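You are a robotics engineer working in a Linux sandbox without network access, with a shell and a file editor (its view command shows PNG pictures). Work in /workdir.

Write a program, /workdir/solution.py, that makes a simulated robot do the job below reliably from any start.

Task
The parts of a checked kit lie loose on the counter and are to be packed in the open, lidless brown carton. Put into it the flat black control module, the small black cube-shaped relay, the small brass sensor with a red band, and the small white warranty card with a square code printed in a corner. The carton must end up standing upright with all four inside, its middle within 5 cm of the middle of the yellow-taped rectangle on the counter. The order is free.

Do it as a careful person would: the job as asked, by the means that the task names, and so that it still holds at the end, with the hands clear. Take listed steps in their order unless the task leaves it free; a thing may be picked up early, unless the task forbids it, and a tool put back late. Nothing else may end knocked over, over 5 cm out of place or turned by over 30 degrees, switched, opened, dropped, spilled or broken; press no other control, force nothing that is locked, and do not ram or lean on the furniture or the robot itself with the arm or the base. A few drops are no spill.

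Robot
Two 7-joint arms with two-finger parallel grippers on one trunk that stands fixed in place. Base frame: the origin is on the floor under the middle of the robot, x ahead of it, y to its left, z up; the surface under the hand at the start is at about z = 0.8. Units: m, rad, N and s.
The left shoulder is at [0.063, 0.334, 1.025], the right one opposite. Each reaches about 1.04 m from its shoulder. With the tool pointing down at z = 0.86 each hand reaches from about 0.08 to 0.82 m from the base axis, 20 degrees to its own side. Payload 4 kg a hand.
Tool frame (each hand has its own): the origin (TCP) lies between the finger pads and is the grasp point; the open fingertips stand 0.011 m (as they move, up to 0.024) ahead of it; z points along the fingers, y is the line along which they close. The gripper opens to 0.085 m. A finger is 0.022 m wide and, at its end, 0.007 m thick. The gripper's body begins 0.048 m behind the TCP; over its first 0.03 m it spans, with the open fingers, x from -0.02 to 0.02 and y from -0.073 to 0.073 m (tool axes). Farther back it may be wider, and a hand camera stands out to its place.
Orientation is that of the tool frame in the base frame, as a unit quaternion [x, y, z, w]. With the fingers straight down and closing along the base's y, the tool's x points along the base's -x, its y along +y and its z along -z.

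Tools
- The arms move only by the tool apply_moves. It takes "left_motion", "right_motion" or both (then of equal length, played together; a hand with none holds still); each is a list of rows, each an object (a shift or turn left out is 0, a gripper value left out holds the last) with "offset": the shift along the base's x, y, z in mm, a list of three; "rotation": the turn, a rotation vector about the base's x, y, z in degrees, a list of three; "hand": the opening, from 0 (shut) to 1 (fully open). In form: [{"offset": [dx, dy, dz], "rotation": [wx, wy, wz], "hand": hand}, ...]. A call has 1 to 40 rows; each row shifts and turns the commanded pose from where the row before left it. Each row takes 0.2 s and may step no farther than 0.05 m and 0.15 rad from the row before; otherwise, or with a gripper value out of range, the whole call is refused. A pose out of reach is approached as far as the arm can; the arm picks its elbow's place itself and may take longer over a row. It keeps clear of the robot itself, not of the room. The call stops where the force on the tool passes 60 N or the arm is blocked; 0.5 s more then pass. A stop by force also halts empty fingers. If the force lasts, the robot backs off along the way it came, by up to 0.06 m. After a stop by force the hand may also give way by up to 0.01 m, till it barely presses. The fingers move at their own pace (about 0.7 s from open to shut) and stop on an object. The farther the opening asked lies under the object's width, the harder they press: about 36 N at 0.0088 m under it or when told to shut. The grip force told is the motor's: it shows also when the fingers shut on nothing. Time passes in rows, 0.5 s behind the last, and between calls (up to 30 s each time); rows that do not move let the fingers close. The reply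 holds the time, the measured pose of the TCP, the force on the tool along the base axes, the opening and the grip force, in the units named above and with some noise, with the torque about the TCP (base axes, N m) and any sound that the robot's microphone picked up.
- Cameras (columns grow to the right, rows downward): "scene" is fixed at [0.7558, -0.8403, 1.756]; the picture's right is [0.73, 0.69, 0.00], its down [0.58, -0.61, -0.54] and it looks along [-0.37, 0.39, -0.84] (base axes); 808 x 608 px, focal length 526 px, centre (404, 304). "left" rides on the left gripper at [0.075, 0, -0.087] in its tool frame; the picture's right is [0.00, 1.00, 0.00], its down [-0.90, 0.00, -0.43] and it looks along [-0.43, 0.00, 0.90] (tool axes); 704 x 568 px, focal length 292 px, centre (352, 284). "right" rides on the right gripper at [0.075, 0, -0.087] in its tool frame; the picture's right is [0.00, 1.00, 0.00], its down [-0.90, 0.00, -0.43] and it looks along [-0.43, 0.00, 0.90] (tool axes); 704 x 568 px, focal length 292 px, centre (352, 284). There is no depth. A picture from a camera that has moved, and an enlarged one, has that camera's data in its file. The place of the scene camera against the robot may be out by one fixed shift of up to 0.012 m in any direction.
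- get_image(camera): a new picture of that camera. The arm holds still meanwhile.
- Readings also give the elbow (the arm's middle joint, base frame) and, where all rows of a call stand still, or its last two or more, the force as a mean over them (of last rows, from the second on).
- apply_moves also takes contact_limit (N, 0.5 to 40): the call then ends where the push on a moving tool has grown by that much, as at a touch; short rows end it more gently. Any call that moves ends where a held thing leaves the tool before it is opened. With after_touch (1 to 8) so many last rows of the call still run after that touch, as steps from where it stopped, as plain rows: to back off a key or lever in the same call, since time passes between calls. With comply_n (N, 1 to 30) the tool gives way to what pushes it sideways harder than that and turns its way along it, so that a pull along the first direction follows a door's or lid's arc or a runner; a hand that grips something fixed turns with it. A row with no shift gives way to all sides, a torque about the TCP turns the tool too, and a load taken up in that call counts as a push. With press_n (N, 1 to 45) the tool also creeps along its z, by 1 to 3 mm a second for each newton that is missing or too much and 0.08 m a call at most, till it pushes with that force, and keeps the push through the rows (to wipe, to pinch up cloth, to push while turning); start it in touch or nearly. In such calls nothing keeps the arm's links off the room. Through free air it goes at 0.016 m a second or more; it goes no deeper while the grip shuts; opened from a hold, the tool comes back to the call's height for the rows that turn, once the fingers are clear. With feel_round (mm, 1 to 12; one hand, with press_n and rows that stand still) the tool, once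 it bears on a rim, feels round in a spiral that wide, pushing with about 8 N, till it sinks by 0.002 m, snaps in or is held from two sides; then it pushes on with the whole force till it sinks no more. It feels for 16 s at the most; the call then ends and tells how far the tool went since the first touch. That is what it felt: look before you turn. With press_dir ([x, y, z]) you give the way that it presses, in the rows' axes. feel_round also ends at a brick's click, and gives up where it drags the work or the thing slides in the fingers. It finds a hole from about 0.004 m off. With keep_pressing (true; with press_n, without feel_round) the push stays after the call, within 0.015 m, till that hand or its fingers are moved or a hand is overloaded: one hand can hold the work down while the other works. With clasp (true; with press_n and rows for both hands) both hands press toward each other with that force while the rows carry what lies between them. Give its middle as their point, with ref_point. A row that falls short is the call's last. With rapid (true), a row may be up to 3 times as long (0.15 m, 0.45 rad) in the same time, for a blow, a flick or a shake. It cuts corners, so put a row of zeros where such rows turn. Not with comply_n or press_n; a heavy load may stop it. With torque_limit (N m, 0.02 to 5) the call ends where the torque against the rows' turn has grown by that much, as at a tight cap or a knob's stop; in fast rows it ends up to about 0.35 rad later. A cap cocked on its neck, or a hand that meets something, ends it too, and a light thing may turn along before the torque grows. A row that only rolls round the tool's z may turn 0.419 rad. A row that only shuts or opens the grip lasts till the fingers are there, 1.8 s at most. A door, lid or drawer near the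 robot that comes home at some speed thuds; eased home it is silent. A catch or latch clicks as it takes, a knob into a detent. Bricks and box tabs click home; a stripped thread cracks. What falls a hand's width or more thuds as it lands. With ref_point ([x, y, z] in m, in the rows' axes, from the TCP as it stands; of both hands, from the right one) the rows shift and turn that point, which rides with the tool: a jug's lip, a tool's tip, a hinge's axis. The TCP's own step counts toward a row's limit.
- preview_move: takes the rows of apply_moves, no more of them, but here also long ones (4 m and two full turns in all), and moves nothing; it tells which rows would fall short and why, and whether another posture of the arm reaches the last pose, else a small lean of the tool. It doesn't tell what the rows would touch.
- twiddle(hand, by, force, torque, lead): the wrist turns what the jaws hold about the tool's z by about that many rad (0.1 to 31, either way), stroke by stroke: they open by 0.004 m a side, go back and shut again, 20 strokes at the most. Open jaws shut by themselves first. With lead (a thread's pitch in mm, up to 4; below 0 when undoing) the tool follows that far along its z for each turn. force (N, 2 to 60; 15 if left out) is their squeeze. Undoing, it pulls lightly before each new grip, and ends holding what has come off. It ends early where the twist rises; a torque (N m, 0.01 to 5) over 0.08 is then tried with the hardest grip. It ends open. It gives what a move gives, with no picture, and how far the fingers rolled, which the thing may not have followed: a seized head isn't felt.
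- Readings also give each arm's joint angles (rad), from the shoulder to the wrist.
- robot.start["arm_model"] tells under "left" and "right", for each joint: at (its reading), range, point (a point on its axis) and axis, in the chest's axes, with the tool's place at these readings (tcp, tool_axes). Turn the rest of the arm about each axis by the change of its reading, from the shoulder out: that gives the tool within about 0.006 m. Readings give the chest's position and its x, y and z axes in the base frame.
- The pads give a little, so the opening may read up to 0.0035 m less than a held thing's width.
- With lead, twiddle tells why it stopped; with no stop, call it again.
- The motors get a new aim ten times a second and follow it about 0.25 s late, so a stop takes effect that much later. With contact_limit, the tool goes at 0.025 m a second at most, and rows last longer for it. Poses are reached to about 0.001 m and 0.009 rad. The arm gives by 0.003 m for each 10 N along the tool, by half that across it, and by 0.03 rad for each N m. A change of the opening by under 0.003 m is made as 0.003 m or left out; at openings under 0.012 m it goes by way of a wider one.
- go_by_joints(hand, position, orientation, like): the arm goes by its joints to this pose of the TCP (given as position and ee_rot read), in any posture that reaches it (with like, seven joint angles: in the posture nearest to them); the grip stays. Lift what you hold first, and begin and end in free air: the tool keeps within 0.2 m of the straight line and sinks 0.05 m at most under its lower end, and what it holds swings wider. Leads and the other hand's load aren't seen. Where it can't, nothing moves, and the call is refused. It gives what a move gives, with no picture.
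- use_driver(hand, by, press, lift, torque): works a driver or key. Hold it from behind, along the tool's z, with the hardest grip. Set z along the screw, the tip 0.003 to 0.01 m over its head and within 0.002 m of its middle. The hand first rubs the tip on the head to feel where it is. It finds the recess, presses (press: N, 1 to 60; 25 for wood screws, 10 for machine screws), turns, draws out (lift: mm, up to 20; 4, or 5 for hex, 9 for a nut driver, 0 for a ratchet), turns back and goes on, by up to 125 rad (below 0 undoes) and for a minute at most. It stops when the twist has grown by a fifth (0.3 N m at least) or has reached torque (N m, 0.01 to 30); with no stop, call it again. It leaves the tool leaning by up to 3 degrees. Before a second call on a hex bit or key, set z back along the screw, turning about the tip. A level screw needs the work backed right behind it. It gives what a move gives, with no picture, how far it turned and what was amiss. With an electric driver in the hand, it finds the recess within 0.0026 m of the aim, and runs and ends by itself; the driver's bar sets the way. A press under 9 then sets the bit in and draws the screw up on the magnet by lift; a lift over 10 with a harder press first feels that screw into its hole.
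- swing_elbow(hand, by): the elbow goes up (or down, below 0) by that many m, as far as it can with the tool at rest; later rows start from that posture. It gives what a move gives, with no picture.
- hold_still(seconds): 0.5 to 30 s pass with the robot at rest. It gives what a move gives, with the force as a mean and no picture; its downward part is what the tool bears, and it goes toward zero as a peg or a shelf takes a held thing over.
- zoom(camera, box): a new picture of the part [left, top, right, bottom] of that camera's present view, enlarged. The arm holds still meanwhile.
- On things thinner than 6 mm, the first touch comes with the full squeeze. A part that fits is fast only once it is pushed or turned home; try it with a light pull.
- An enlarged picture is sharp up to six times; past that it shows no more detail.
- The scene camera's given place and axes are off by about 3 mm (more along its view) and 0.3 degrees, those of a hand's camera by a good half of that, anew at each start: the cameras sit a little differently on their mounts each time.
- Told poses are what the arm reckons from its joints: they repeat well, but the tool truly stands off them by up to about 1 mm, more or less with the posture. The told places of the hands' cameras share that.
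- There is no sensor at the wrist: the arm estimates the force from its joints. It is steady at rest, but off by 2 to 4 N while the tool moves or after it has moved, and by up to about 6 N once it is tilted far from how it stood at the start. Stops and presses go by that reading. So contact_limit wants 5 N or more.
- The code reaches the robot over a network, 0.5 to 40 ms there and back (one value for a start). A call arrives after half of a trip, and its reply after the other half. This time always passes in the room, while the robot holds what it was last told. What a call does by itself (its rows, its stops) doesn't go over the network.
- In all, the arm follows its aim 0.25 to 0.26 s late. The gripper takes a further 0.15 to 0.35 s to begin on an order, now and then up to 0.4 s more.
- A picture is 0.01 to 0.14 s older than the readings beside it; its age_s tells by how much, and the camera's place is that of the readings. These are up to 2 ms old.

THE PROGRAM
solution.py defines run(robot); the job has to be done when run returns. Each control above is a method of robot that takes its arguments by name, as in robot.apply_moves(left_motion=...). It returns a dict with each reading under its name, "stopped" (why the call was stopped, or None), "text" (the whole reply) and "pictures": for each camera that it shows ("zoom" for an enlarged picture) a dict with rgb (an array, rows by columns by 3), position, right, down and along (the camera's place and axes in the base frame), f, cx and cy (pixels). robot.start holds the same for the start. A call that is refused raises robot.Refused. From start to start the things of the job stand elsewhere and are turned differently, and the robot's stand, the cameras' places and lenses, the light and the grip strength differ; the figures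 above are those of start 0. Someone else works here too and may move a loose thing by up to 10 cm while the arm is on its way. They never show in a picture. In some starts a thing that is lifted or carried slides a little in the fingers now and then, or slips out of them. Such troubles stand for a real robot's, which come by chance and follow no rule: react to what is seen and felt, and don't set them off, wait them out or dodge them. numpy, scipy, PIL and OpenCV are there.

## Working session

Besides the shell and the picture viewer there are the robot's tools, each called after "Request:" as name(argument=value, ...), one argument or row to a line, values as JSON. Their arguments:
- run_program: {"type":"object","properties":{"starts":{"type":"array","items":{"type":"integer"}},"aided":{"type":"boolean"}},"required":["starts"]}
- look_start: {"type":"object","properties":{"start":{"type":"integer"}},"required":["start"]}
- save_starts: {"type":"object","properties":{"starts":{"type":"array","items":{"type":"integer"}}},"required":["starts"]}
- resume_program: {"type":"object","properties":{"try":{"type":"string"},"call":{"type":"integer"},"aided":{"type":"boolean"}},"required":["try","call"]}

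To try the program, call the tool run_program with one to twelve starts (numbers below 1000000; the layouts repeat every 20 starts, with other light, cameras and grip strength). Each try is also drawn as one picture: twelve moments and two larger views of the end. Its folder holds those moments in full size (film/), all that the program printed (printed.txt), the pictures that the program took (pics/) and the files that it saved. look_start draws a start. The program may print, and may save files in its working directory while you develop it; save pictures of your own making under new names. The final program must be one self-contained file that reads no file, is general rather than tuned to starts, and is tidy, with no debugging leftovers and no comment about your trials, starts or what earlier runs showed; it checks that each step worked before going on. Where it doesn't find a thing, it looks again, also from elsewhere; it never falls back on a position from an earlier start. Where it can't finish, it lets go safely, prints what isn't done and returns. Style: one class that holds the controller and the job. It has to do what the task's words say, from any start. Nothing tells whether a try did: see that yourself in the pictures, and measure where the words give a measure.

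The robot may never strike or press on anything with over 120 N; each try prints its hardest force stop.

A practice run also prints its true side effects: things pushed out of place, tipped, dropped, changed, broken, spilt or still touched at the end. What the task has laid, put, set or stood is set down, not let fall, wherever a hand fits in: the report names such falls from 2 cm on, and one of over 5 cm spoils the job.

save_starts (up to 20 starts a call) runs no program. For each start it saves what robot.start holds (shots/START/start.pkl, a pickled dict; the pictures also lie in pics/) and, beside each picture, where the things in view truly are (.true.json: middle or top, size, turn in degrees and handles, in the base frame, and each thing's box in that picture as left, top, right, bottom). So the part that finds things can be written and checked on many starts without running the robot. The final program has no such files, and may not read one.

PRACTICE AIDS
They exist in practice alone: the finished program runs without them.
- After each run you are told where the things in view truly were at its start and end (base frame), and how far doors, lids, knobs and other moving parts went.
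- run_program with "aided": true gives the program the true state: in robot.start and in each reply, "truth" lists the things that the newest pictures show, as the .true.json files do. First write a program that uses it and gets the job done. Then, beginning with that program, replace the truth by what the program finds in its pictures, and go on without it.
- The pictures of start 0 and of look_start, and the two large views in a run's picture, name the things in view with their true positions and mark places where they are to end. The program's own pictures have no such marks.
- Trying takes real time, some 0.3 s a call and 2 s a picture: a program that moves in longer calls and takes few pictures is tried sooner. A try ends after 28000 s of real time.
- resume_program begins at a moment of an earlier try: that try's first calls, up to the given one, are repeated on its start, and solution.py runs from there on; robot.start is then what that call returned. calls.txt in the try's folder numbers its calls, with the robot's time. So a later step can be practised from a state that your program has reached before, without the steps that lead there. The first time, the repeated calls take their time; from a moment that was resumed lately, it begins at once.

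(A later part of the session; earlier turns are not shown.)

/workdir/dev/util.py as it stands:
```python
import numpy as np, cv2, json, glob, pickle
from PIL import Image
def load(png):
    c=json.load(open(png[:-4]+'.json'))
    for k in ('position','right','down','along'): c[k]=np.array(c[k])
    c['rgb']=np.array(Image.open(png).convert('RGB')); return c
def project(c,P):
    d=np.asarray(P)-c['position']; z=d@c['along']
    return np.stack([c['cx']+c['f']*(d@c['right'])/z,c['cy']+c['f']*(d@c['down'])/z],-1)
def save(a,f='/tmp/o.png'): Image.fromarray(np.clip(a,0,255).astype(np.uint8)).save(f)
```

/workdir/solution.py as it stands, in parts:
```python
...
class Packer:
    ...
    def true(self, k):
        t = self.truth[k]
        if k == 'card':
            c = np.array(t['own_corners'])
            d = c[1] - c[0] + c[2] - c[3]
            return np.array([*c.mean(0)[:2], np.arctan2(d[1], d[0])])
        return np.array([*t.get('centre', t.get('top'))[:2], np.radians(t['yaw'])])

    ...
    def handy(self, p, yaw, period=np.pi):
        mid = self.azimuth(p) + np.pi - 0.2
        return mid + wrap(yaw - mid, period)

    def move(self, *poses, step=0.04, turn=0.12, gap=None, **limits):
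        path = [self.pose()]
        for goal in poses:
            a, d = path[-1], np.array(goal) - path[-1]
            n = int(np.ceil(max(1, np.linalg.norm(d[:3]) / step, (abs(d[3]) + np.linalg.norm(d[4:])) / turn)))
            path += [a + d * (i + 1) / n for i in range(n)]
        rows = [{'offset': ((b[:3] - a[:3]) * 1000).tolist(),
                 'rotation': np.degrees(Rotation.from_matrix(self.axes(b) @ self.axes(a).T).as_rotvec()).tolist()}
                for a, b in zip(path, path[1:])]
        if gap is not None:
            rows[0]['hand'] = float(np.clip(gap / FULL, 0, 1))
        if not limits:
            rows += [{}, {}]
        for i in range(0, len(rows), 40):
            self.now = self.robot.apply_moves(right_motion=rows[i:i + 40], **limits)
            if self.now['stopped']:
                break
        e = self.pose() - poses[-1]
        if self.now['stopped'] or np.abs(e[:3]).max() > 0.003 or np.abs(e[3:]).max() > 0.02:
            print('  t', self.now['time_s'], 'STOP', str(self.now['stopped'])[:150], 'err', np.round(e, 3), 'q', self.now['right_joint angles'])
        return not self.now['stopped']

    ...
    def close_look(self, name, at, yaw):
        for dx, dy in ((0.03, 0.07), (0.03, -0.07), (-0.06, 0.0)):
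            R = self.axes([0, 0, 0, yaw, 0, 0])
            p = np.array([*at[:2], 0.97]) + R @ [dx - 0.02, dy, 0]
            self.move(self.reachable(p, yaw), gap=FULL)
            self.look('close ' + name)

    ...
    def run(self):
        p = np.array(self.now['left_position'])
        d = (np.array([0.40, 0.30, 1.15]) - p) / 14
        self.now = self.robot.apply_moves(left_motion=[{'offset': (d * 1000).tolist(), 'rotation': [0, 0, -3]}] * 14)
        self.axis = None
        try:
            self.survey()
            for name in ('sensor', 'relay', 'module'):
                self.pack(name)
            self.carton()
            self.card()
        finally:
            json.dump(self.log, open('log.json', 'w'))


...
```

```bash
cd /workdir; cat >> dev/util.py <<'EOF'
def load_run(d):
    log=json.load(open(d+'/log.json')); fs=sorted(f for f in glob.glob(d+'/pics/*.png') if '/000_' not in f)
    out=[]
    for l,f in zip(log,fs):
        c=load(f); c.update(tag=l['tag'],gap=l['gap'],truth=l.get('truth'),file=f); out.append(c)
    return out
def grid(ims,n,f='/tmp/o.png',scale=1):
    h=max(i.shape[0] for i in ims); w=max(i.shape[1] for i in ims)
    W=np.zeros(((len(ims)+n-1)//n*h,n*w,3),np.uint8)
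    for k,i in enumerate(ims):
        if i.ndim==2: i=np.dstack([i]*3)
        W[k//n*h:k//n*h+i.shape[0],k%n*w:k%n*w+i.shape[1]]=np.clip(i,0,255)
    if scale!=1: W=cv2.resize(W,None,fx=scale,fy=scale,interpolation=cv2.INTER_AREA if scale<1 else cv2.INTER_CUBIC)
    save(W,f)
EOF
cat > dev/t2.py <<'EOF'
exec(open('dev/util.py').read())
R=load_run('runs/004_start0'); print([(i,c['tag']) for i,c in enumerate(R)][10:])
ims=[]
for c in R:
    w=c['tag'].split()
    if w[0] in('close','last') and w[1] in('sensor','relay','module'):
        u,v=project(c,c['truth'][w[1]]['centre']).astype(int); h={'module':110}.get(w[1],45)*(2 if w[0]=='last' else 1)
        p=cv2.copyMakeBorder(c['rgb'],300,300,300,300,0)[v+300-h:v+300+h,u+300-h:u+300+h]
        ims.append(cv2.resize(p,(300,300),interpolation=cv2.INTER_CUBIC))
grid(ims,4)
grid([c['rgb'] for c in R if c['tag'] in('over module','placed module','over card','level card','placed card','last carton')],3,'/tmp/o2.png',0.7)
EOF
python3 dev/t2.py
```

```text
[(10, 'close sensor'), (11, 'close sensor'), (12, 'close sensor'), (13, 'last sensor'), (14, 'held sensor'), (15, 'over sensor'), (16, 'down sensor'), (17, 'placed sensor'), (18, 'close relay'), (19, 'close relay'), (20, 'close relay'), (21, 'last relay'), (22, 'held relay'), (23, 'over relay'), (24, 'down relay'), (25, 'placed relay'), (26, 'close module'), (27, 'close module'), (28, 'close module'), (29, 'last module'), (30, 'held module'), (31, 'over module'), (32, 'down module'), (33, 'placed module'), (34, 'last carton'), (35, 'shut carton'), (36, 'held carton'), (37, 'held carton'), (38, 'placed carton'), (39, 'close card'), (40, 'close card'), (41, 'close card'), (42, 'last card'), (43, 'slid card'), (44, 'level card'), (45, 'held card'), (46, 'over card'), (47, 'down card'),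 (48, 'down card'), (49, 'down card'), (50, 'down card'), (51, 'down card'), (52, 'placed card')]
```

View /tmp/o.png

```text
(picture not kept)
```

View /tmp/o2.png

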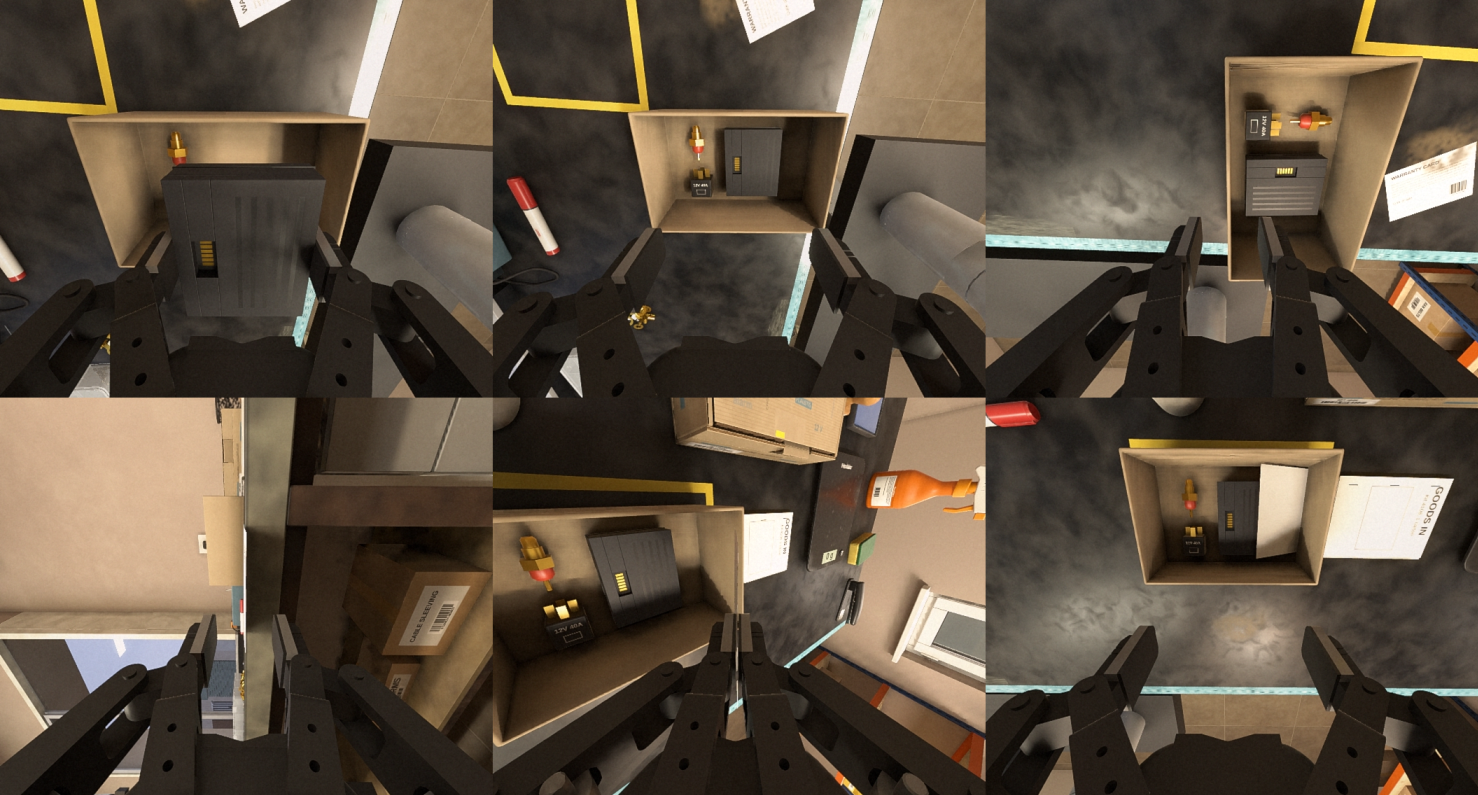

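```bash
cd /workdir; cp solution.py dev/aided_v1.py; python3 - <<'EOF'
s=open('/workdir/dev/aided_v1.py').read()
old=s[s.index("            for name in ('sensor', 'relay', 'module'):"):s.index("        finally:")]
new='''            for name in ('module', 'relay', 'sensor'):
                at = self.true(name)
                self.close_look(name, at, np.pi / 2 if name != 'relay' else self.handy(at, at[2] + np.pi / 2))
'''
s=s.replace(old,new).replace("rows += [{}, {}]","rows += [{}]").replace("step=0.04, turn=0.12","step=0.048, turn=0.14")
s=s.replace("for dx, dy in ((0.03, 0.07), (0.03, -0.07), (-0.06, 0.0)):","for dx, dy in ((0.03, 0.06), (-0.03, -0.06)):")
open('/workdir/solution.py','w').write(s)
EOF
```

```text
(no output)
```

Request:
run_program(
  starts=[1,2,5,8,10,16,19],
  aided=true,
)

```text
start 1: the program ran to its end; ended at 35 s after 33 calls; force stops 0; side effects: none; picture: runs/005_start1/film.png
truly, at the start (base frame, m): control module M 4108 middle [0.344, -0.153, 0.813], turned -170.0 degrees; open carton middle [0.524, -0.247, 0.844], turned -84.0 degrees; relay middle [0.663, -0.337, 0.813], turned -125.0 degrees; temperature sensor middle [0.722, -0.53, 0.809], turned -20.0 degrees; warranty card middle [0.42, -0.58, 0.8], its own corners [[0.363, -0.55, 0.8], [0.41, -0.644, 0.8], [0.477, -0.61, 0.8], [0.43, -0.516, 0.8]], 100% lying open; packing area top [0.645, -0.56, 0.8], turned -90.0 degrees; cable lug middle [0.61, -0.046, 0.811], turned -95.0 degrees; cable lug middle [0.611, -0.04, 0.808], turned -27.0 degrees; cable lug middle [0.622, -0.071, 0.815], turned 172.0 degrees; cable lug middle [0.625, -0.017, 0.812], turned 69.0 degrees; cable lug middle [0.618, -0.061, 0.807], turned 96.0 degrees; cable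 lug middle [0.616, -0.048, 0.804], turned -139.0 degrees; cable lug middle [0.629, -0.064, 0.807], turned 95.0 degrees; cable lug middle [0.636, -0.033, 0.807], turned -44.0 degrees; cable lug middle [0.639, -0.071, 0.811], turned 127.0 degrees; cable lug middle [0.646, -0.067, 0.804], turned -63.0 degrees
truly, at the end (base frame, m): control module M 4108 middle [0.344, -0.153, 0.813], turned -170.0 degrees; open carton middle [0.524, -0.247, 0.844], turned -84.0 degrees; relay middle [0.663, -0.337, 0.813], turned -125.0 degrees; temperature sensor middle [0.722, -0.53, 0.809], turned -20.0 degrees; warranty card middle [0.42, -0.58, 0.8], its own corners [[0.363, -0.55, 0.8], [0.41, -0.644, 0.8], [0.477, -0.61, 0.8], [0.43, -0.516, 0.8]], 100% lying open; packing area top [0.645, -0.56, 0.8], turned -90.0 degrees; weighing tub middle [0.79, -0.5, 0.843], turned -90.0 degrees; test button middle [0.874, -0.368, 0.855], slid to -0.0 (shut 0.0, open 0.003); tub of nuts middle [0.9, -0.54, 0.843], turned -90.0 degrees; tester power switch middle [0.869, -0.324, 0.867], turned to 0.0 degrees (shut 0.0, open 44.0); module tester plug middle [1.048, -0.47, 0.97], turned -90.0 degrees; marker pen middle [0.75, -0.27, 0.809], turned -85.0 degrees; module tester middle [0.9, -0.272, 0.827], turned -90.0 degrees; module tester cord middle [1.027, -0.434, 0.836]; mailer tuck flap middle [0.775, -0.749, 0.838], turned to 0.5 degrees (shut -17.0, open 90.0); mailer lid middle [0.858, -0.75, 0.862], turned to -0.0 degrees (shut 0.0, open 125.0)
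truly, parts that move: organiser lid turns from 0 (shut) to 140 (open) degrees: 147 at the start, -0 to 147 on the way, 147 at the end; right catch turns from 0 (shut) to 110 (open) degrees: 110 at the start, 110 to 110 on the way, 110 at the end; left catch turns from 0 (shut) to 110 (open) degrees: 0 at the start, 0 to 110 on the way, 0 at the end; right catch turns from 0 (shut) to 110 (open) degrees: 0 at the start, 0 to 0 on the way, 0 at the end; box lid turns from 0 (shut) to 125 (open) degrees: -0 at the start, -0 to -0 on the way, -0 at the end; mailer tab turns from 0 (shut) to 150 (open) degrees: 0 at the start, 0 to 0 on the way, 0 at the end; mailer tuck flap turns from -17 (shut) to 90 (open) degrees: 0.5 at the start, 0.5 to 0.5 on the way, 0.5 at the end; mailer lid turns from 0 (shut) to 125 (open) degrees: -0 at the start, -0 to -0 on the way, -0 at the end

start 2: the program ran to its end; ended at 34 s after 33 calls; force stops 0; side effects: none; picture: runs/005_start2/film.png
truly, at the start (base frame, m): control module M 4108 middle [0.291, -0.395, 0.813], turned -168.0 degrees; open carton middle [0.472, -0.413, 0.844], turned 166.0 degrees; relay middle [0.434, -0.194, 0.813], turned -148.0 degrees; temperature sensor middle [0.485, -0.549, 0.809], turned 103.0 degrees; warranty card middle [0.37, -0.63, 0.8], its own corners [[0.313, -0.6, 0.8], [0.36, -0.694, 0.8], [0.427, -0.66, 0.8], [0.38, -0.566, 0.8]], 100% lying open; packing area top [0.595, -0.61, 0.8], turned -90.0 degrees; right catch middle [0.598, 0.042, 0.844], turned to 0.0 degrees (shut 0.0, open 110.0); cable lug middle [0.575, -0.067, 0.812], turned 69.0 degrees; cable lug middle [0.56, -0.096, 0.811], turned -95.0 degrees; cable lug middle [0.561, -0.09, 0.808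], turned -27.0 degrees; cable lug middle [0.572, -0.121, 0.815], turned 172.0 degrees; cable lug middle [0.586, -0.083, 0.807], turned -44.0 degrees; cable lug middle [0.566, -0.098, 0.804], turned -139.0 degrees; cable lug middle [0.568, -0.111, 0.807], turned 96.0 degrees; cable lug middle [0.601, -0.089, 0.815], turned 156.0 degrees; cable lug middle [0.579, -0.114, 0.807], turned 95.0 degrees
truly, at the end (base frame, m): control module M 4108 middle [0.291, -0.395, 0.813], turned -168.0 degrees; open carton middle [0.472, -0.413, 0.844], turned 166.0 degrees; relay middle [0.434, -0.194, 0.813], turned -148.0 degrees; temperature sensor middle [0.485, -0.549, 0.809], turned 103.0 degrees; warranty card middle [0.37, -0.63, 0.8], its own corners [[0.313, -0.6, 0.8], [0.36, -0.694, 0.8], [0.427, -0.66, 0.8], [0.38, -0.566, 0.8]], 100% lying open; packing area top [0.595, -0.61, 0.8], turned -90.0 degrees; weighing tub middle [0.74, -0.55, 0.843], turned -90.0 degrees; marker pen middle [0.7, -0.32, 0.809], turned -85.0 degrees; organiser lid middle [0.502, 0.337, 0.884], turned to 147.0 degrees (shut 0.0, open 140.0); test button middle [0.824, -0.418, 0.855], slid to -0.0 (shut 0.0, open 0.003); tester power switch middle [0.819, -0.374, 0.867], turned to 0.0 degrees (shut 0.0, open 44.0); open organiser middle [0.36, 0.338, 0.821], turned -90.0 degrees; tub of nuts middle [0.85, -0.59, 0.843], turned -90.0 degrees; right catch middle [0.274, 0.264, 0.83], turned to 110.0 degrees (shut 0.0, open 110.0); goods-in pad middle [0.595, -0.82, 0.804], turned 180.0 degrees; left catch middle [0.577, 0.191, 0.844], turned to 0.0 degrees (shut 0.0, open 110.0)
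truly, parts that move: right catch turns from 0 (shut) to 110 (open) degrees: 0 at the start, 0 to 110 on the way, 110 at the end; organiser lid turns from 0 (shut) to 140 (open) degrees: 147 at the start, 147 to 147 on the way, 147 at the end; right catch turns from 0 (shut) to 110 (open) degrees: 110 at the start, 110 to 110 on the way, 110 at the end; left catch turns from 0 (shut) to 110 (open) degrees: 0 at the start, 0 to 0 on the way, 0 at the end; calculator point key slides from 0 (shut) to 2 (open) mm: -0 at the start, -0 to -0 on the way, -0 at the end; calculator minus key slides from 0 (shut) to 2 (open) mm: -0 at the start, -0 to -0 on the way, -0 at the end; organiser lid turns from 0 (shut) to 140 (open) degrees: -0 at the start, -0 to -0 on the way, -0 at the end; calculator double zero key slides from 0 (shut) to 2 (open) mm: -0 at the start, -0 to -0 on the way, -0 at the end

start 5: the program ran to its end; ended at 36 s after 33 calls; force stops 0; side effects: none; picture: runs/005_start5/film.png
truly, at the start (base frame, m): control module M 4108 middle [0.557, -0.177, 0.813], turned 160.0 degrees; open carton middle [0.544, -0.367, 0.844], turned -93.0 degrees; relay middle [0.699, -0.458, 0.813], turned -109.0 degrees; temperature sensor middle [0.733, -0.533, 0.809], turned 106.0 degrees; warranty card middle [0.47, -0.63, 0.8], its own corners [[0.413, -0.6, 0.8], [0.46, -0.694, 0.8], [0.527, -0.66, 0.8], [0.48, -0.566, 0.8]], 100% lying open; packing area top [0.695, -0.61, 0.8], turned -90.0 degrees; right catch middle [0.698, 0.042, 0.844], turned to 0.0 degrees (shut 0.0, open 110.0); cable lug middle [0.66, -0.096, 0.811], turned -95.0 degrees; cable lug middle [0.661, -0.09, 0.808], turned -27.0 degrees; cable lug middle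 [0.675, -0.067, 0.812], turned 69.0 degrees; cable lug middle [0.666, -0.098, 0.804], turned -139.0 degrees; cable lug middle [0.672, -0.122, 0.815], turned 172.0 degrees; cable lug middle [0.686, -0.083, 0.807], turned -44.0 degrees; cable lug middle [0.668, -0.111, 0.807], turned 96.0 degrees; cable lug middle [0.679, -0.114, 0.807], turned 95.0 degrees; cable lug middle [0.701, -0.089, 0.815], turned 156.0 degrees
truly, at the end (base frame, m): control module M 4108 middle [0.557, -0.177, 0.813], turned 160.0 degrees; open carton middle [0.544, -0.367, 0.844], turned -93.0 degrees; relay middle [0.699, -0.458, 0.813], turned -109.0 degrees; temperature sensor middle [0.733, -0.533, 0.809], turned 106.0 degrees; warranty card middle [0.47, -0.63, 0.8], its own corners [[0.413, -0.6, 0.8], [0.46, -0.694, 0.8], [0.527, -0.66, 0.8], [0.48, -0.566, 0.8]], 100% lying open; packing area top [0.695, -0.61, 0.8], turned -90.0 degrees; weighing tub middle [0.84, -0.55, 0.843], turned -90.0 degrees; test button middle [0.924, -0.418, 0.855], slid to -0.0 (shut 0.0, open 0.003); tester power switch middle [0.919, -0.374, 0.867], turned to 0.0 degrees (shut 0.0, open 44.0); marker pen middle [0.8, -0.32, 0.809], turned -85.0 degrees; tub of nuts middle [0.95, -0.59, 0.843], turned -90.0 degrees; module tester middle [0.95, -0.322, 0.827], turned -90.0 degrees; module tester plug middle [1.098, -0.52, 0.97], turned -90.0 degrees; module tester cord middle [1.077, -0.485, 0.836]; test lead plug middle [0.92, -0.212, 0.846], turned -90.0 degrees; right catch middle [0.374, 0.264, 0.83], turned to 110.0 degrees (shut 0.0, open 110.0)
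truly, parts that move: right catch turns from 0 (shut) to 110 (open) degrees: 0 at the start, 0 to 110 on the way, 110 at the end; organiser lid turns from 0 (shut) to 140 (open) degrees: 147 at the start, -0 to 147 on the way, 147 at the end; left catch turns from 0 (shut) to 110 (open) degrees: 110 at the start, 110 to 110 on the way, 110 at the end; box lid turns from 0 (shut) to 125 (open) degrees: -0 at the start, -0 to -0 on the way, -0 at the end; left catch turns from 0 (shut) to 110 (open) degrees: 0 at the start, 0 to 0 on the way, 0 at the end; mailer tab turns from 0 (shut) to 150 (open) degrees: 0 at the start, 0 to 0 on the way, 0 at the end; mailer tuck flap turns from -17 (shut) to 90 (open) degrees: 0.5 at the start, 0.5 to 0.5 on the way, 0.5 at the end; left catch turns from 0 (shut) to 110 (open) degrees: 110 at the start, 0 to 110 on the way, 110 at the end

start 8: the program ran to its end; ended at 33 s after 33 calls; force stops 0; side effects: none; picture: runs/005_start8/film.png
truly, at the start (base frame, m): control module M 4108 middle [0.478, 0.037, 0.813], turned -69.0 degrees; open carton middle [0.516, -0.314, 0.844], turned 1.0 degrees; relay middle [0.555, -0.068, 0.813], turned 20.0 degrees; temperature sensor middle [0.744, -0.228, 0.809], turned -172.0 degrees; warranty card middle [0.47, -0.58, 0.8], its own corners [[0.413, -0.55, 0.8], [0.46, -0.644, 0.8], [0.527, -0.61, 0.8], [0.48, -0.516, 0.8]], 100% lying open; packing area top [0.695, -0.56, 0.8], turned -90.0 degrees; right catch middle [0.698, 0.092, 0.844], turned to 0.0 degrees (shut 0.0, open 110.0); cable lug middle [0.66, -0.046, 0.811], turned -95.0 degrees; cable lug middle [0.661, -0.04, 0.808], turned -27.0 degrees; cable lug middle [0.675, -0.017, 0.812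], turned 69.0 degrees; cable lug middle [0.672, -0.072, 0.815], turned 172.0 degrees; cable lug middle [0.668, -0.061, 0.807], turned 96.0 degrees; cable lug middle [0.666, -0.048, 0.804], turned -139.0 degrees; cable lug middle [0.686, -0.033, 0.807], turned -44.0 degrees; cable lug middle [0.679, -0.064, 0.807], turned 95.0 degrees; cable lug middle [0.689, -0.071, 0.811], turned 127.0 degrees
truly, at the end (base frame, m): control module M 4108 middle [0.478, 0.037, 0.813], turned -69.0 degrees; open carton middle [0.516, -0.314, 0.844], turned 1.0 degrees; relay middle [0.555, -0.068, 0.813], turned 20.0 degrees; temperature sensor middle [0.744, -0.228, 0.809], turned -172.0 degrees; warranty card middle [0.47, -0.58, 0.8], its own corners [[0.413, -0.55, 0.8], [0.46, -0.644, 0.8], [0.527, -0.61, 0.8], [0.48, -0.516, 0.8]], 100% lying open; packing area top [0.695, -0.56, 0.8], turned -90.0 degrees; test lead plug middle [0.92, -0.162, 0.846], turned -90.0 degrees; marker pen middle [0.8, -0.27, 0.809], turned -85.0 degrees; test lead middle [0.9, -0.141, 0.813]; cable lug middle [0.754, -0.088, 0.804], turned 64.0 degrees; cable lug middle [0.737, -0.058, 0.808], turned 26.0 degrees; tester power switch middle [0.919, -0.324, 0.867], turned to 0.0 degrees (shut 0.0, open 44.0); cable lug middle [0.723, -0.061, 0.805], turned 131.0 degrees; cable lug middle [0.715, -0.058, 0.81], turned 57.0 degrees; cable lug middle [0.706, -0.071, 0.807], turned 173.0 degrees; cable lug middle [0.689, -0.071, 0.811], turned 127.0 degrees
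truly, parts that move: right catch turns from 0 (shut) to 110 (open) degrees: 0 at the start, 0 to 110 on the way, 0 at the end; organiser lid turns from 0 (shut) to 140 (open) degrees: 147 at the start, 147 to 147 on the way, 147 at the end; left catch turns from 0 (shut) to 110 (open) degrees: 110 at the start, 110 to 110 on the way, 110 at the end; left catch turns from 0 (shut) to 110 (open) degrees: 0 at the start, 0 to 0 on the way, 0 at the end; box lid turns from 0 (shut) to 125 (open) degrees: -0 at the start, -0 to -0 on the way, -0 at the end; mailer tab turns from 0 (shut) to 150 (open) degrees: 0 at the start, 0 to 0 on the way, 0 at the end; mailer tuck flap turns from -17 (shut) to 90 (open) degrees: 0.5 at the start, 0.5 to 0.5 on the way, 0.5 at the end; mailer lid turns from 0 (shut) to 125 (open) degrees: -0 at the start, -0 to -0 on the way, -0 at the end

start 10: the program ran to its end; ended at 35 s after 33 calls; force stops 0; side effects: none; picture: runs/005_start10/film.png
truly, at the start (base frame, m): control module M 4108 middle [0.329, -0.133, 0.813], turned 139.0 degrees; open carton middle [0.348, -0.473, 0.844], turned 16.0 degrees; relay middle [0.503, -0.491, 0.813], turned 94.0 degrees; temperature sensor middle [0.423, -0.602, 0.809], turned 50.0 degrees; warranty card middle [0.37, -0.63, 0.8], its own corners [[0.313, -0.6, 0.8], [0.36, -0.694, 0.8], [0.427, -0.66, 0.8], [0.38, -0.566, 0.8]], 100% lying open; packing area top [0.595, -0.61, 0.8], turned -90.0 degrees; cable lug middle [0.56, -0.096, 0.811], turned -95.0 degrees; cable lug middle [0.561, -0.09, 0.808], turned -27.0 degrees; cable lug middle [0.575, -0.067, 0.812], turned 69.0 degrees; cable lug middle [0.572, -0.122, 0.815], turned 172.0 degrees;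 right catch middle [0.598, 0.042, 0.844], turned to 0.0 degrees (shut 0.0, open 110.0); cable lug middle [0.568, -0.111, 0.807], turned 96.0 degrees; cable lug middle [0.566, -0.098, 0.804], turned -139.0 degrees; cable lug middle [0.586, -0.083, 0.807], turned -44.0 degrees; cable lug middle [0.579, -0.114, 0.807], turned 95.0 degrees; cable lug middle [0.589, -0.121, 0.811], turned 127.0 degrees
truly, at the end (base frame, m): control module M 4108 middle [0.329, -0.133, 0.813], turned 139.0 degrees; open carton middle [0.348, -0.473, 0.844], turned 16.0 degrees; relay middle [0.503, -0.491, 0.813], turned 94.0 degrees; temperature sensor middle [0.423, -0.602, 0.809], turned 50.0 degrees; warranty card middle [0.37, -0.63, 0.8], its own corners [[0.313, -0.6, 0.8], [0.36, -0.694, 0.8], [0.427, -0.66, 0.8], [0.38, -0.566, 0.8]], 100% lying open; packing area top [0.595, -0.61, 0.8], turned -90.0 degrees; organiser lid middle [0.502, 0.337, 0.884], turned to 147.0 degrees (shut 0.0, open 140.0); weighing tub middle [0.74, -0.55, 0.843], turned -90.0 degrees; goods-in pad middle [0.595, -0.82, 0.804], turned 180.0 degrees; open organiser middle [0.36, 0.338, 0.821], turned -90.0 degrees; right catch middle [0.274, 0.264, 0.83], turned to 110.0 degrees (shut 0.0, open 110.0); marker pen middle [0.7, -0.32, 0.809], turned -85.0 degrees; mailer tuck flap middle [0.725, -0.799, 0.838], turned to 0.5 degrees (shut -17.0, open 90.0); left catch middle [0.577, 0.191, 0.844], turned to 0.0 degrees (shut 0.0, open 110.0); mailer tab middle [0.722, -0.82, 0.85], turned to 0.0 degrees (shut 0.0, open 150.0); test button middle [0.824, -0.418, 0.855], slid to -0.0 (shut 0.0, open 0.003)
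truly, parts that move: right catch turns from 0 (shut) to 110 (open) degrees: 0 at the start, 0 to 110 on the way, 110 at the end; organiser lid turns from 0 (shut) to 140 (open) degrees: 147 at the start, 147 to 147 on the way, 147 at the end; left catch turns from 0 (shut) to 110 (open) degrees: 0 at the start, 0 to 0 on the way, 0 at the end; box lid turns from 0 (shut) to 125 (open) degrees: -0 at the start, -0 to -0 on the way, -0 at the end; calculator plus key slides from 0 (shut) to 2 (open) mm: -0 at the start, -0 to -0 on the way, -0 at the end; calculator point key slides from 0 (shut) to 2 (open) mm: -0 at the start, -0 to -0 on the way, -0 at the end; organiser lid turns from 0 (shut) to 140 (open) degrees: -0 at the start, -0 to -0 on the way, -0 at the end; calculator double zero key slides from 0 (shut) to 2 (open) mm: -0 at the start, -0 to -0 on the way, -0 at the end

start 16: the program ran to its end; ended at 42 s after 33 calls; force stops 0; side effects: none; picture: runs/005_start16/film.png
truly, at the start (base frame, m): control module M 4108 middle [0.336, -0.221, 0.813], turned 47.0 degrees; open carton middle [0.356, -0.466, 0.844], turned -165.0 degrees; relay middle [0.615, -0.232, 0.813], turned 147.0 degrees; temperature sensor middle [0.39, -0.339, 0.809], turned 170.0 degrees; warranty card middle [0.37, -0.63, 0.8], its own corners [[0.313, -0.6, 0.8], [0.36, -0.694, 0.8], [0.427, -0.66, 0.8], [0.38, -0.566, 0.8]], 100% lying open; packing area top [0.595, -0.61, 0.8], turned -90.0 degrees; cable lug middle [0.56, -0.096, 0.811], turned -95.0 degrees; cable lug middle [0.561, -0.09, 0.808], turned -27.0 degrees; cable lug middle [0.575, -0.067, 0.812], turned 69.0 degrees; cable lug middle [0.572, -0.122, 0.815], turned 172.0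 degrees; right catch middle [0.598, 0.042, 0.844], turned to 0.0 degrees (shut 0.0, open 110.0); cable lug middle [0.568, -0.111, 0.807], turned 96.0 degrees; cable lug middle [0.566, -0.098, 0.804], turned -139.0 degrees; cable lug middle [0.586, -0.083, 0.807], turned -44.0 degrees; cable lug middle [0.579, -0.114, 0.807], turned 95.0 degrees; cable lug middle [0.601, -0.089, 0.815], turned 156.0 degrees
truly, at the end (base frame, m): control module M 4108 middle [0.336, -0.221, 0.813], turned 47.0 degrees; open carton middle [0.356, -0.466, 0.844], turned -165.0 degrees; relay middle [0.615, -0.232, 0.813], turned 147.0 degrees; temperature sensor middle [0.39, -0.339, 0.809], turned 170.0 degrees; warranty card middle [0.37, -0.63, 0.8], its own corners [[0.313, -0.6, 0.8], [0.36, -0.694, 0.8], [0.427, -0.66, 0.8], [0.38, -0.566, 0.8]], 100% lying open; packing area top [0.595, -0.61, 0.8], turned -90.0 degrees; cable lug middle [0.572, -0.122, 0.815], turned 172.0 degrees; cable lug middle [0.568, -0.111, 0.807], turned 96.0 degrees; cable lug middle [0.579, -0.114, 0.807], turned 95.0 degrees; cable lug middle [0.589, -0.121, 0.811], turned 127.0 degrees; cable lug middle [0.56, -0.096, 0.811], turned -95.0 degrees; cable lug middle [0.561, -0.09, 0.808], turned -27.0 degrees; cable lug middle [0.596, -0.117, 0.804], turned -63.0 degrees; cable lug middle [0.566, -0.098, 0.804], turned -139.0 degrees; cable lug middle [0.606, -0.121, 0.807], turned 173.0 degrees; cable lug middle [0.615, -0.108, 0.81], turned 57.0 degrees
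truly, parts that move: right catch turns from 0 (shut) to 110 (open) degrees: 0 at the start, 0 to 110 on the way, 110 at the end; organiser lid turns from 0 (shut) to 140 (open) degrees: 147 at the start, 147 to 147 on the way, 147 at the end; right catch turns from 0 (shut) to 110 (open) degrees: 110 at the start, 110 to 110 on the way, 110 at the end; left catch turns from 0 (shut) to 110 (open) degrees: 0 at the start, 0 to 0 on the way, 0 at the end; organiser lid turns from 0 (shut) to 140 (open) degrees: -0 at the start, -0 to -0 on the way, -0 at the end; right catch turns from 0 (shut) to 110 (open) degrees: 0 at the start, 0 to 0 on the way, 0 at the end; organiser lid turns from 0 (shut) to 140 (open) degrees: 147 at the start, 147 to 147 on the way, 147 at the end; mailer tab turns from 0 (shut) to 150 (open) degrees: 0 at the start, 0 to 0 on the way, 0 at the end

start 19: the program ran to its end; ended at 41 s after 33 calls; force stops 0; side effects: none; picture: runs/005_start19/film.png
truly, at the start (base frame, m): control module M 4108 middle [0.585, -0.054, 0.813], turned -79.0 degrees; open carton middle [0.508, -0.389, 0.844], turned 88.0 degrees; relay middle [0.554, -0.561, 0.813], turned -63.0 degrees; temperature sensor middle [0.759, -0.592, 0.809], turned 108.0 degrees; warranty card middle [0.47, -0.68, 0.8], its own corners [[0.413, -0.65, 0.8], [0.46, -0.744, 0.8], [0.527, -0.71, 0.8], [0.48, -0.616, 0.8]], 100% lying open; packing area top [0.695, -0.66, 0.8], turned -90.0 degrees; cable lug middle [0.661, -0.14, 0.808], turned -27.0 degrees; cable lug middle [0.66, -0.146, 0.811], turned -95.0 degrees; cable lug middle [0.675, -0.117, 0.812], turned 69.0 degrees; right catch middle [0.698, -0.008, 0.844], turned to 0.0 degrees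 (shut 0.0, open 110.0); cable lug middle [0.666, -0.148, 0.804], turned -139.0 degrees; cable lug middle [0.668, -0.161, 0.807], turned 96.0 degrees; cable lug middle [0.672, -0.172, 0.815], turned 172.0 degrees; cable lug middle [0.686, -0.133, 0.807], turned -44.0 degrees; cable lug middle [0.679, -0.164, 0.807], turned 95.0 degrees; cable lug middle [0.701, -0.139, 0.815], turned 156.0 degrees
truly, at the end (base frame, m): control module M 4108 middle [0.585, -0.054, 0.813], turned -79.0 degrees; open carton middle [0.508, -0.389, 0.844], turned 88.0 degrees; relay middle [0.554, -0.561, 0.813], turned -63.0 degrees; temperature sensor middle [0.759, -0.592, 0.809], turned 108.0 degrees; warranty card middle [0.47, -0.68, 0.8], its own corners [[0.413, -0.65, 0.8], [0.46, -0.744, 0.8], [0.527, -0.71, 0.8], [0.48, -0.616, 0.8]], 100% lying open; packing area top [0.695, -0.66, 0.8], turned -90.0 degrees; weighing tub middle [0.84, -0.6, 0.843], turned -90.0 degrees; test button middle [0.924, -0.468, 0.855], slid to -0.0 (shut 0.0, open 0.003); tester power switch middle [0.919, -0.424, 0.867], turned to 0.0 degrees (shut 0.0, open 44.0); tub of nuts middle [0.95, -0.64, 0.843], turned -90.0 degrees; marker pen middle [0.8, -0.37, 0.809], turned -85.0 degrees; module tester middle [0.95, -0.372, 0.827], turned -90.0 degrees; module tester plug middle [1.098, -0.57, 0.97], turned -90.0 degrees; module tester cord middle [1.077, -0.535, 0.836]; test lead plug middle [0.92, -0.262, 0.846], turned -90.0 degrees; right catch middle [0.374, 0.214, 0.83], turned to 110.0 degrees (shut 0.0, open 110.0)
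truly, parts that move: right catch turns from 0 (shut) to 110 (open) degrees: 0 at the start, 0 to 110 on the way, 110 at the end; left catch turns from 0 (shut) to 110 (open) degrees: 110 at the start, 110 to 110 on the way, 110 at the end; organiser lid turns from 0 (shut) to 140 (open) degrees: 147 at the start, -0 to 147 on the way, 147 at the end; box lid turns from 0 (shut) to 125 (open) degrees: -0 at the start, -0 to -0 on the way, -0 at the end; left catch turns from 0 (shut) to 110 (open) degrees: 0 at the start, 0 to 0 on the way, 0 at the end; left catch turns from 0 (shut) to 110 (open) degrees: 110 at the start, 0 to 110 on the way, 110 at the end; mailer tuck flap turns from -17 (shut) to 90 (open) degrees: 0.5 at the start, 0.5 to 0.5 on the way, 0.5 at the end; mailer tab turns from 0 (shut) to 150 (open) degrees: 0 at the start, 0 to 0 on the way, 0 at the end
```

```bash
cd /workdir; ls -la --time-style=full-iso runs | cut -c30-; cat runs/0{05,06,07,08,09,10,11}*/printed.txt | cut -c1-200 | head -20
```

```text
6 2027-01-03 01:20:32.198193668 +0000 .
6 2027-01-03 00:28:31.314333823 +0000 ..
6 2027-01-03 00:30:46.274327762 +0000 002_start0
6 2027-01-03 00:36:12.786313099 +0000 003_start0
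6 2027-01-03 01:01:17.482245525 +0000 004_start0
6 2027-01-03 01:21:58.978189771 +0000 005_start1
6 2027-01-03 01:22:37.546188039 +0000 005_start10
6 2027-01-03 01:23:00.930186988 +0000 005_start16
6 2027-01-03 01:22:23.918188651 +0000 005_start19
6 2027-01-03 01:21:58.618189787 +0000 005_start2
6 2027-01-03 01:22:06.794189420 +0000 005_start5
6 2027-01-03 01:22:32.946188245 +0000 005_start8cat: 'runs/006*/printed.txt': No such file or directory
cat: 'runs/007*/printed.txt': No such file or directory
cat: 'runs/008*/printed.txt': No such file or directory
cat: 'runs/009*/printed.txt': No such file or directory
cat: 'runs/010*/printed.txt': No such file or directory
cat: 'runs/011*/printed.txt': No such file or directory
```

```bash
cd /workdir
cat > dev/t2.py <<'EOF'
exec(open('dev/util.py').read())
def ortho(c,X,Y,z):
    uv=(project(c,np.stack([X,Y,0*X+z],-1))-0.5).astype(np.float32)
    im=cv2.remap(c['rgb'],uv[...,0],uv[...,1],cv2.INTER_LINEAR).astype(np.float32)
    u,v=uv[...,0],uv[...,1]
    ok=(u>1)&(u<702)&(v>1)&((v<318)|((abs(u-352)<95)&(v<460))|((abs(u-352)>175)&(v<385)))
    im[~ok]=np.nan; return im
X,Y=np.meshgrid(np.arange(0.18,0.92,0.002),np.arange(-0.88,0.2,0.002),indexing='ij')
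ims=[]
import warnings; warnings.simplefilter('ignore')
for d in ['004_start0','005_start10','005_start19']:
    R=[c for c in load_run('runs/'+d) if c['tag']=='survey']
    S=np.array([ortho(c,X,Y,0.8) for c in R])
    ims+=[np.nan_to_num(np.nanmedian(S,0)),np.nan_to_num(np.nanmin(S,0)),np.nan_to_num(np.nanmedian([ortho(c,X,Y,0.826) for c in R],0))]
grid([(i/255)**0.8*255 for i in ims],3)
EOF
python3 dev/t2.py
```

```text
(no output)
```

View /tmp/o.png

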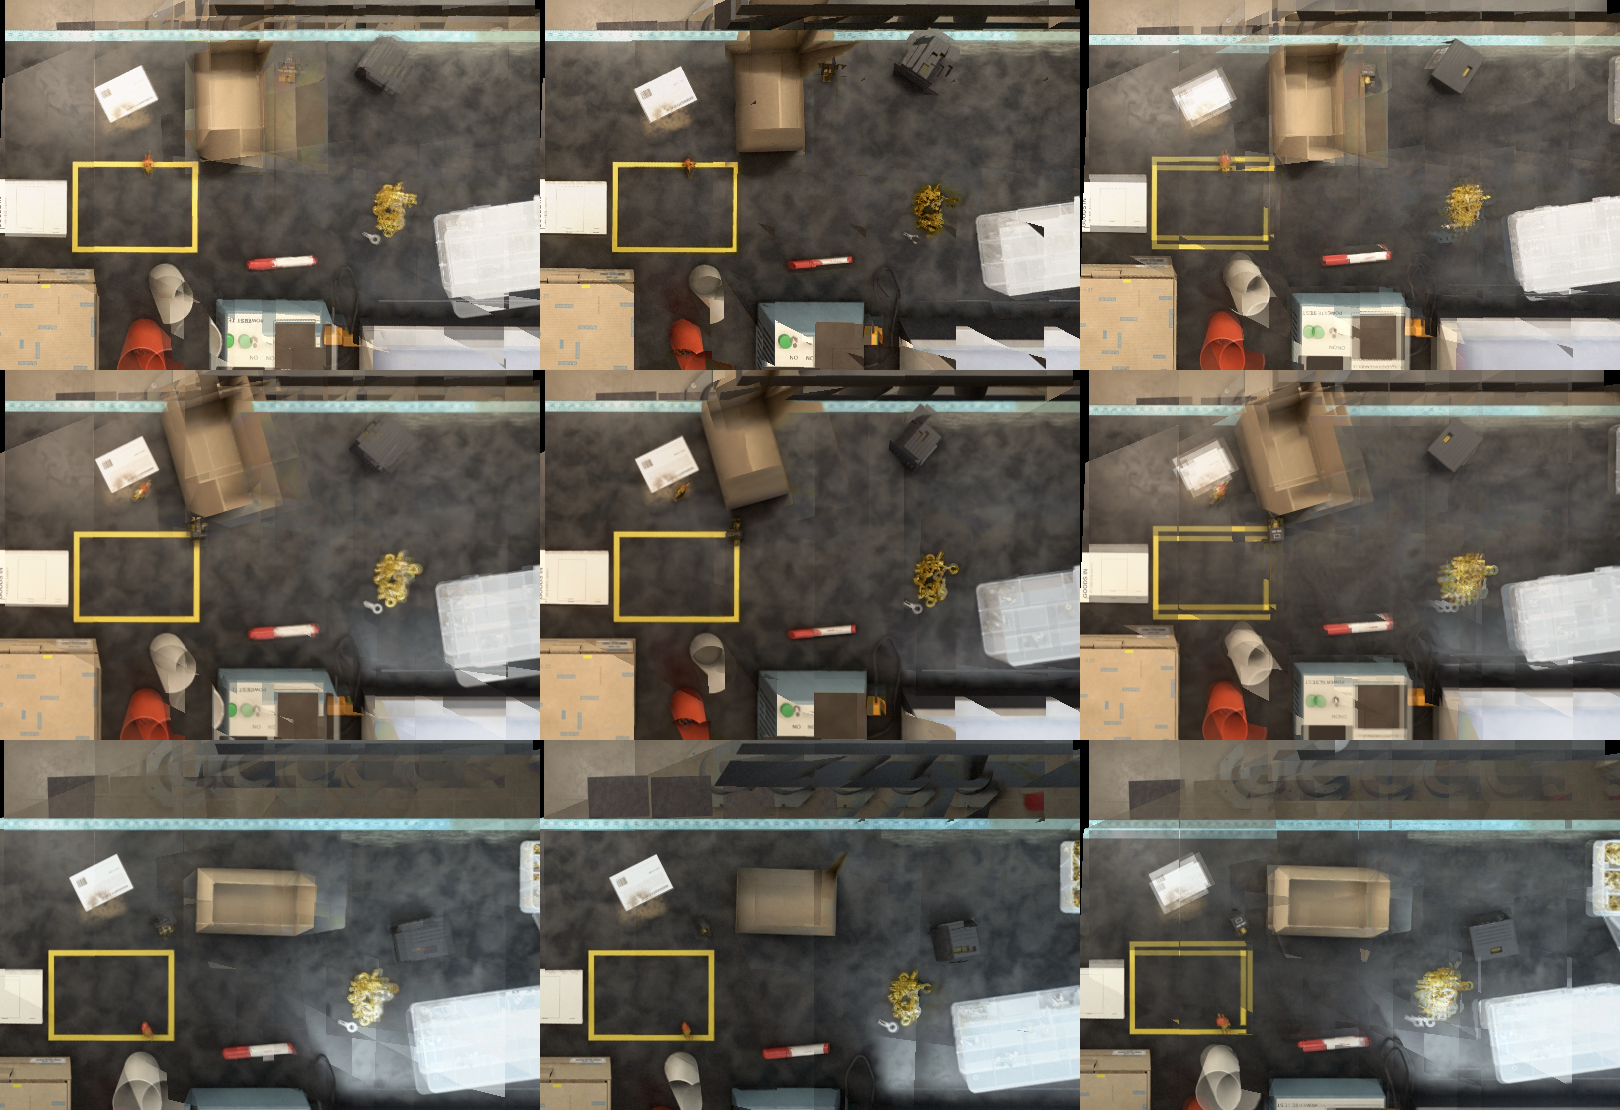

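```bash
cd /workdir; cat > dev/t3.py <<'EOF'
exec(open('dev/util.py').read())
import warnings; warnings.simplefilter('ignore')
np.set_printoptions(precision=2,suppress=True,linewidth=200)
def ortho(c,X,Y,z):
    uv=(project(c,np.stack([X,Y,0*X+z],-1))-0.5).astype(np.float32)
    im=cv2.remap(c['rgb'],uv[...,0],uv[...,1],cv2.INTER_LINEAR).astype(np.float32)
    u,v=uv[...,0],uv[...,1]
    ok=(u>1)&(u<702)&(v>1)&((v<318)|((abs(u-352)<95)&(v<460))|((abs(u-352)>175)&(v<385)))
    im[~ok]=np.nan; return im
ims=[];ims2=[]
for d in sorted(glob.glob('runs/00[45]*')):
    R=load_run(d); T=R[9]['truth']
    X,Y=np.meshgrid(np.arange(0.36,0.7,0.004),np.arange(-0.7,0.05,0.004),indexing='ij')
    S=np.array([ortho(c,X,Y,0.8) for c in R[:10]]); g=np.nanmedian(S.reshape(-1,3),0)
    def col(p,z,h=0.003):
        X,Y=np.meshgrid(p[0]+np.linspace(-h,h,5),p[1]+np.linspace(-h,h,5))
        return (np.nanmedian(np.array([ortho(c,X,Y,z) for c in R[:10]]).reshape(-1,3),0)/g).round(1)
    t=T['tape']['top']
    print(d[5:],g,'card',col(T['card']['centre'],0.8,0.02),'tape',col([t[0],t[1]-0.119],0.8),'carton',col(T['carton']['centre'],0.888,0.05),'rule',col([t[0]-0.344,t[1]-0.05],0.8),'mod',col(T['module']['centre'],0.826,0.02))
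    for name,z,out in (('sensor',0.809,ims),('relay',0.826,ims2)):
        t=T[name]; a=np.radians(t['yaw']); A,B=np.meshgrid(np.arange(-0.03,0.03,0.0003),np.arange(-0.03,0.03,0.0003))
        X=t['centre'][0]+A*np.cos(a)-B*np.sin(a); Y=t['centre'][1]+A*np.sin(a)+B*np.cos(a)
        for vs in ([c for c in R if c['tag']=='close '+name],R[:10]):
            im=np.nan_to_num(np.nanmedian([ortho(c,X,Y,z) for c in vs],0))/g*60
            im[::33,::3]=255; im[::3,::33]=255
            out.append(im)
grid(ims[0::2]+ims[1::2]+ims2[0::2]+ims2[1::2],8)
EOF
python3 dev/t3.py
```

```text
004_start0 [68. 62. 54.] card [3.7 3.9 4.4] tape [3.5 3.3 1.5] carton [2.2 1.9 1.6] rule [2.6 3.4 3.7] mod [1.3 1.3 1.4]
005_start1 [67. 62. 56.] card [3.6 3.9 4.3] tape [3.6 3.5 1.6] carton [2.2 2.  1.6] rule [2.4 3.2 3.5] mod [1.2 1.2 1.2]
005_start10 [64. 58. 52.] card [3.7 3.9 4. ] tape [3.4 3.1 1.2] carton [2.  1.7 1.2] rule [2.5 3.2 3.4] mod [1.2 1.3 1.3]
005_start16 [85. 84. 87.] card [3.  3.  2.9] tape [3.  2.8 1.1] carton [2.1 1.8 1.3] rule [2.2 2.8 2.8] mod [1.1 1.1 1.1]
005_start19 [60. 62. 60.] card [3.8 3.7 3.8] tape [3.2 2.7 0.8] carton [2.  1.6 1.3] rule [2.4 3.1 3.2] mod [1.1 1.1 1.2]
005_start2 [67. 66. 62.] card [3.6 3.7 3.9] tape [3.3 3.  1.2] carton [2.  1.7 1.3] rule [2.4 3.  3.2] mod [1.4 1.3 1.3]
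005_start5 [84. 81. 74.] card [3.  3.1 3.4] tape [3.  2.9 1.1] carton [2.3 1.9 1.5] rule [2.4 3.  3.2] mod [1.  1.1 1.2]
005_start8 [72. 72. 69.] card [3.3 3.4 3.6] tape [3.1 2.6 0.9] carton [1.9 1.6 1.2] rule [2.  2.7 2.8] mod [1.2 1.2 1.3]
```

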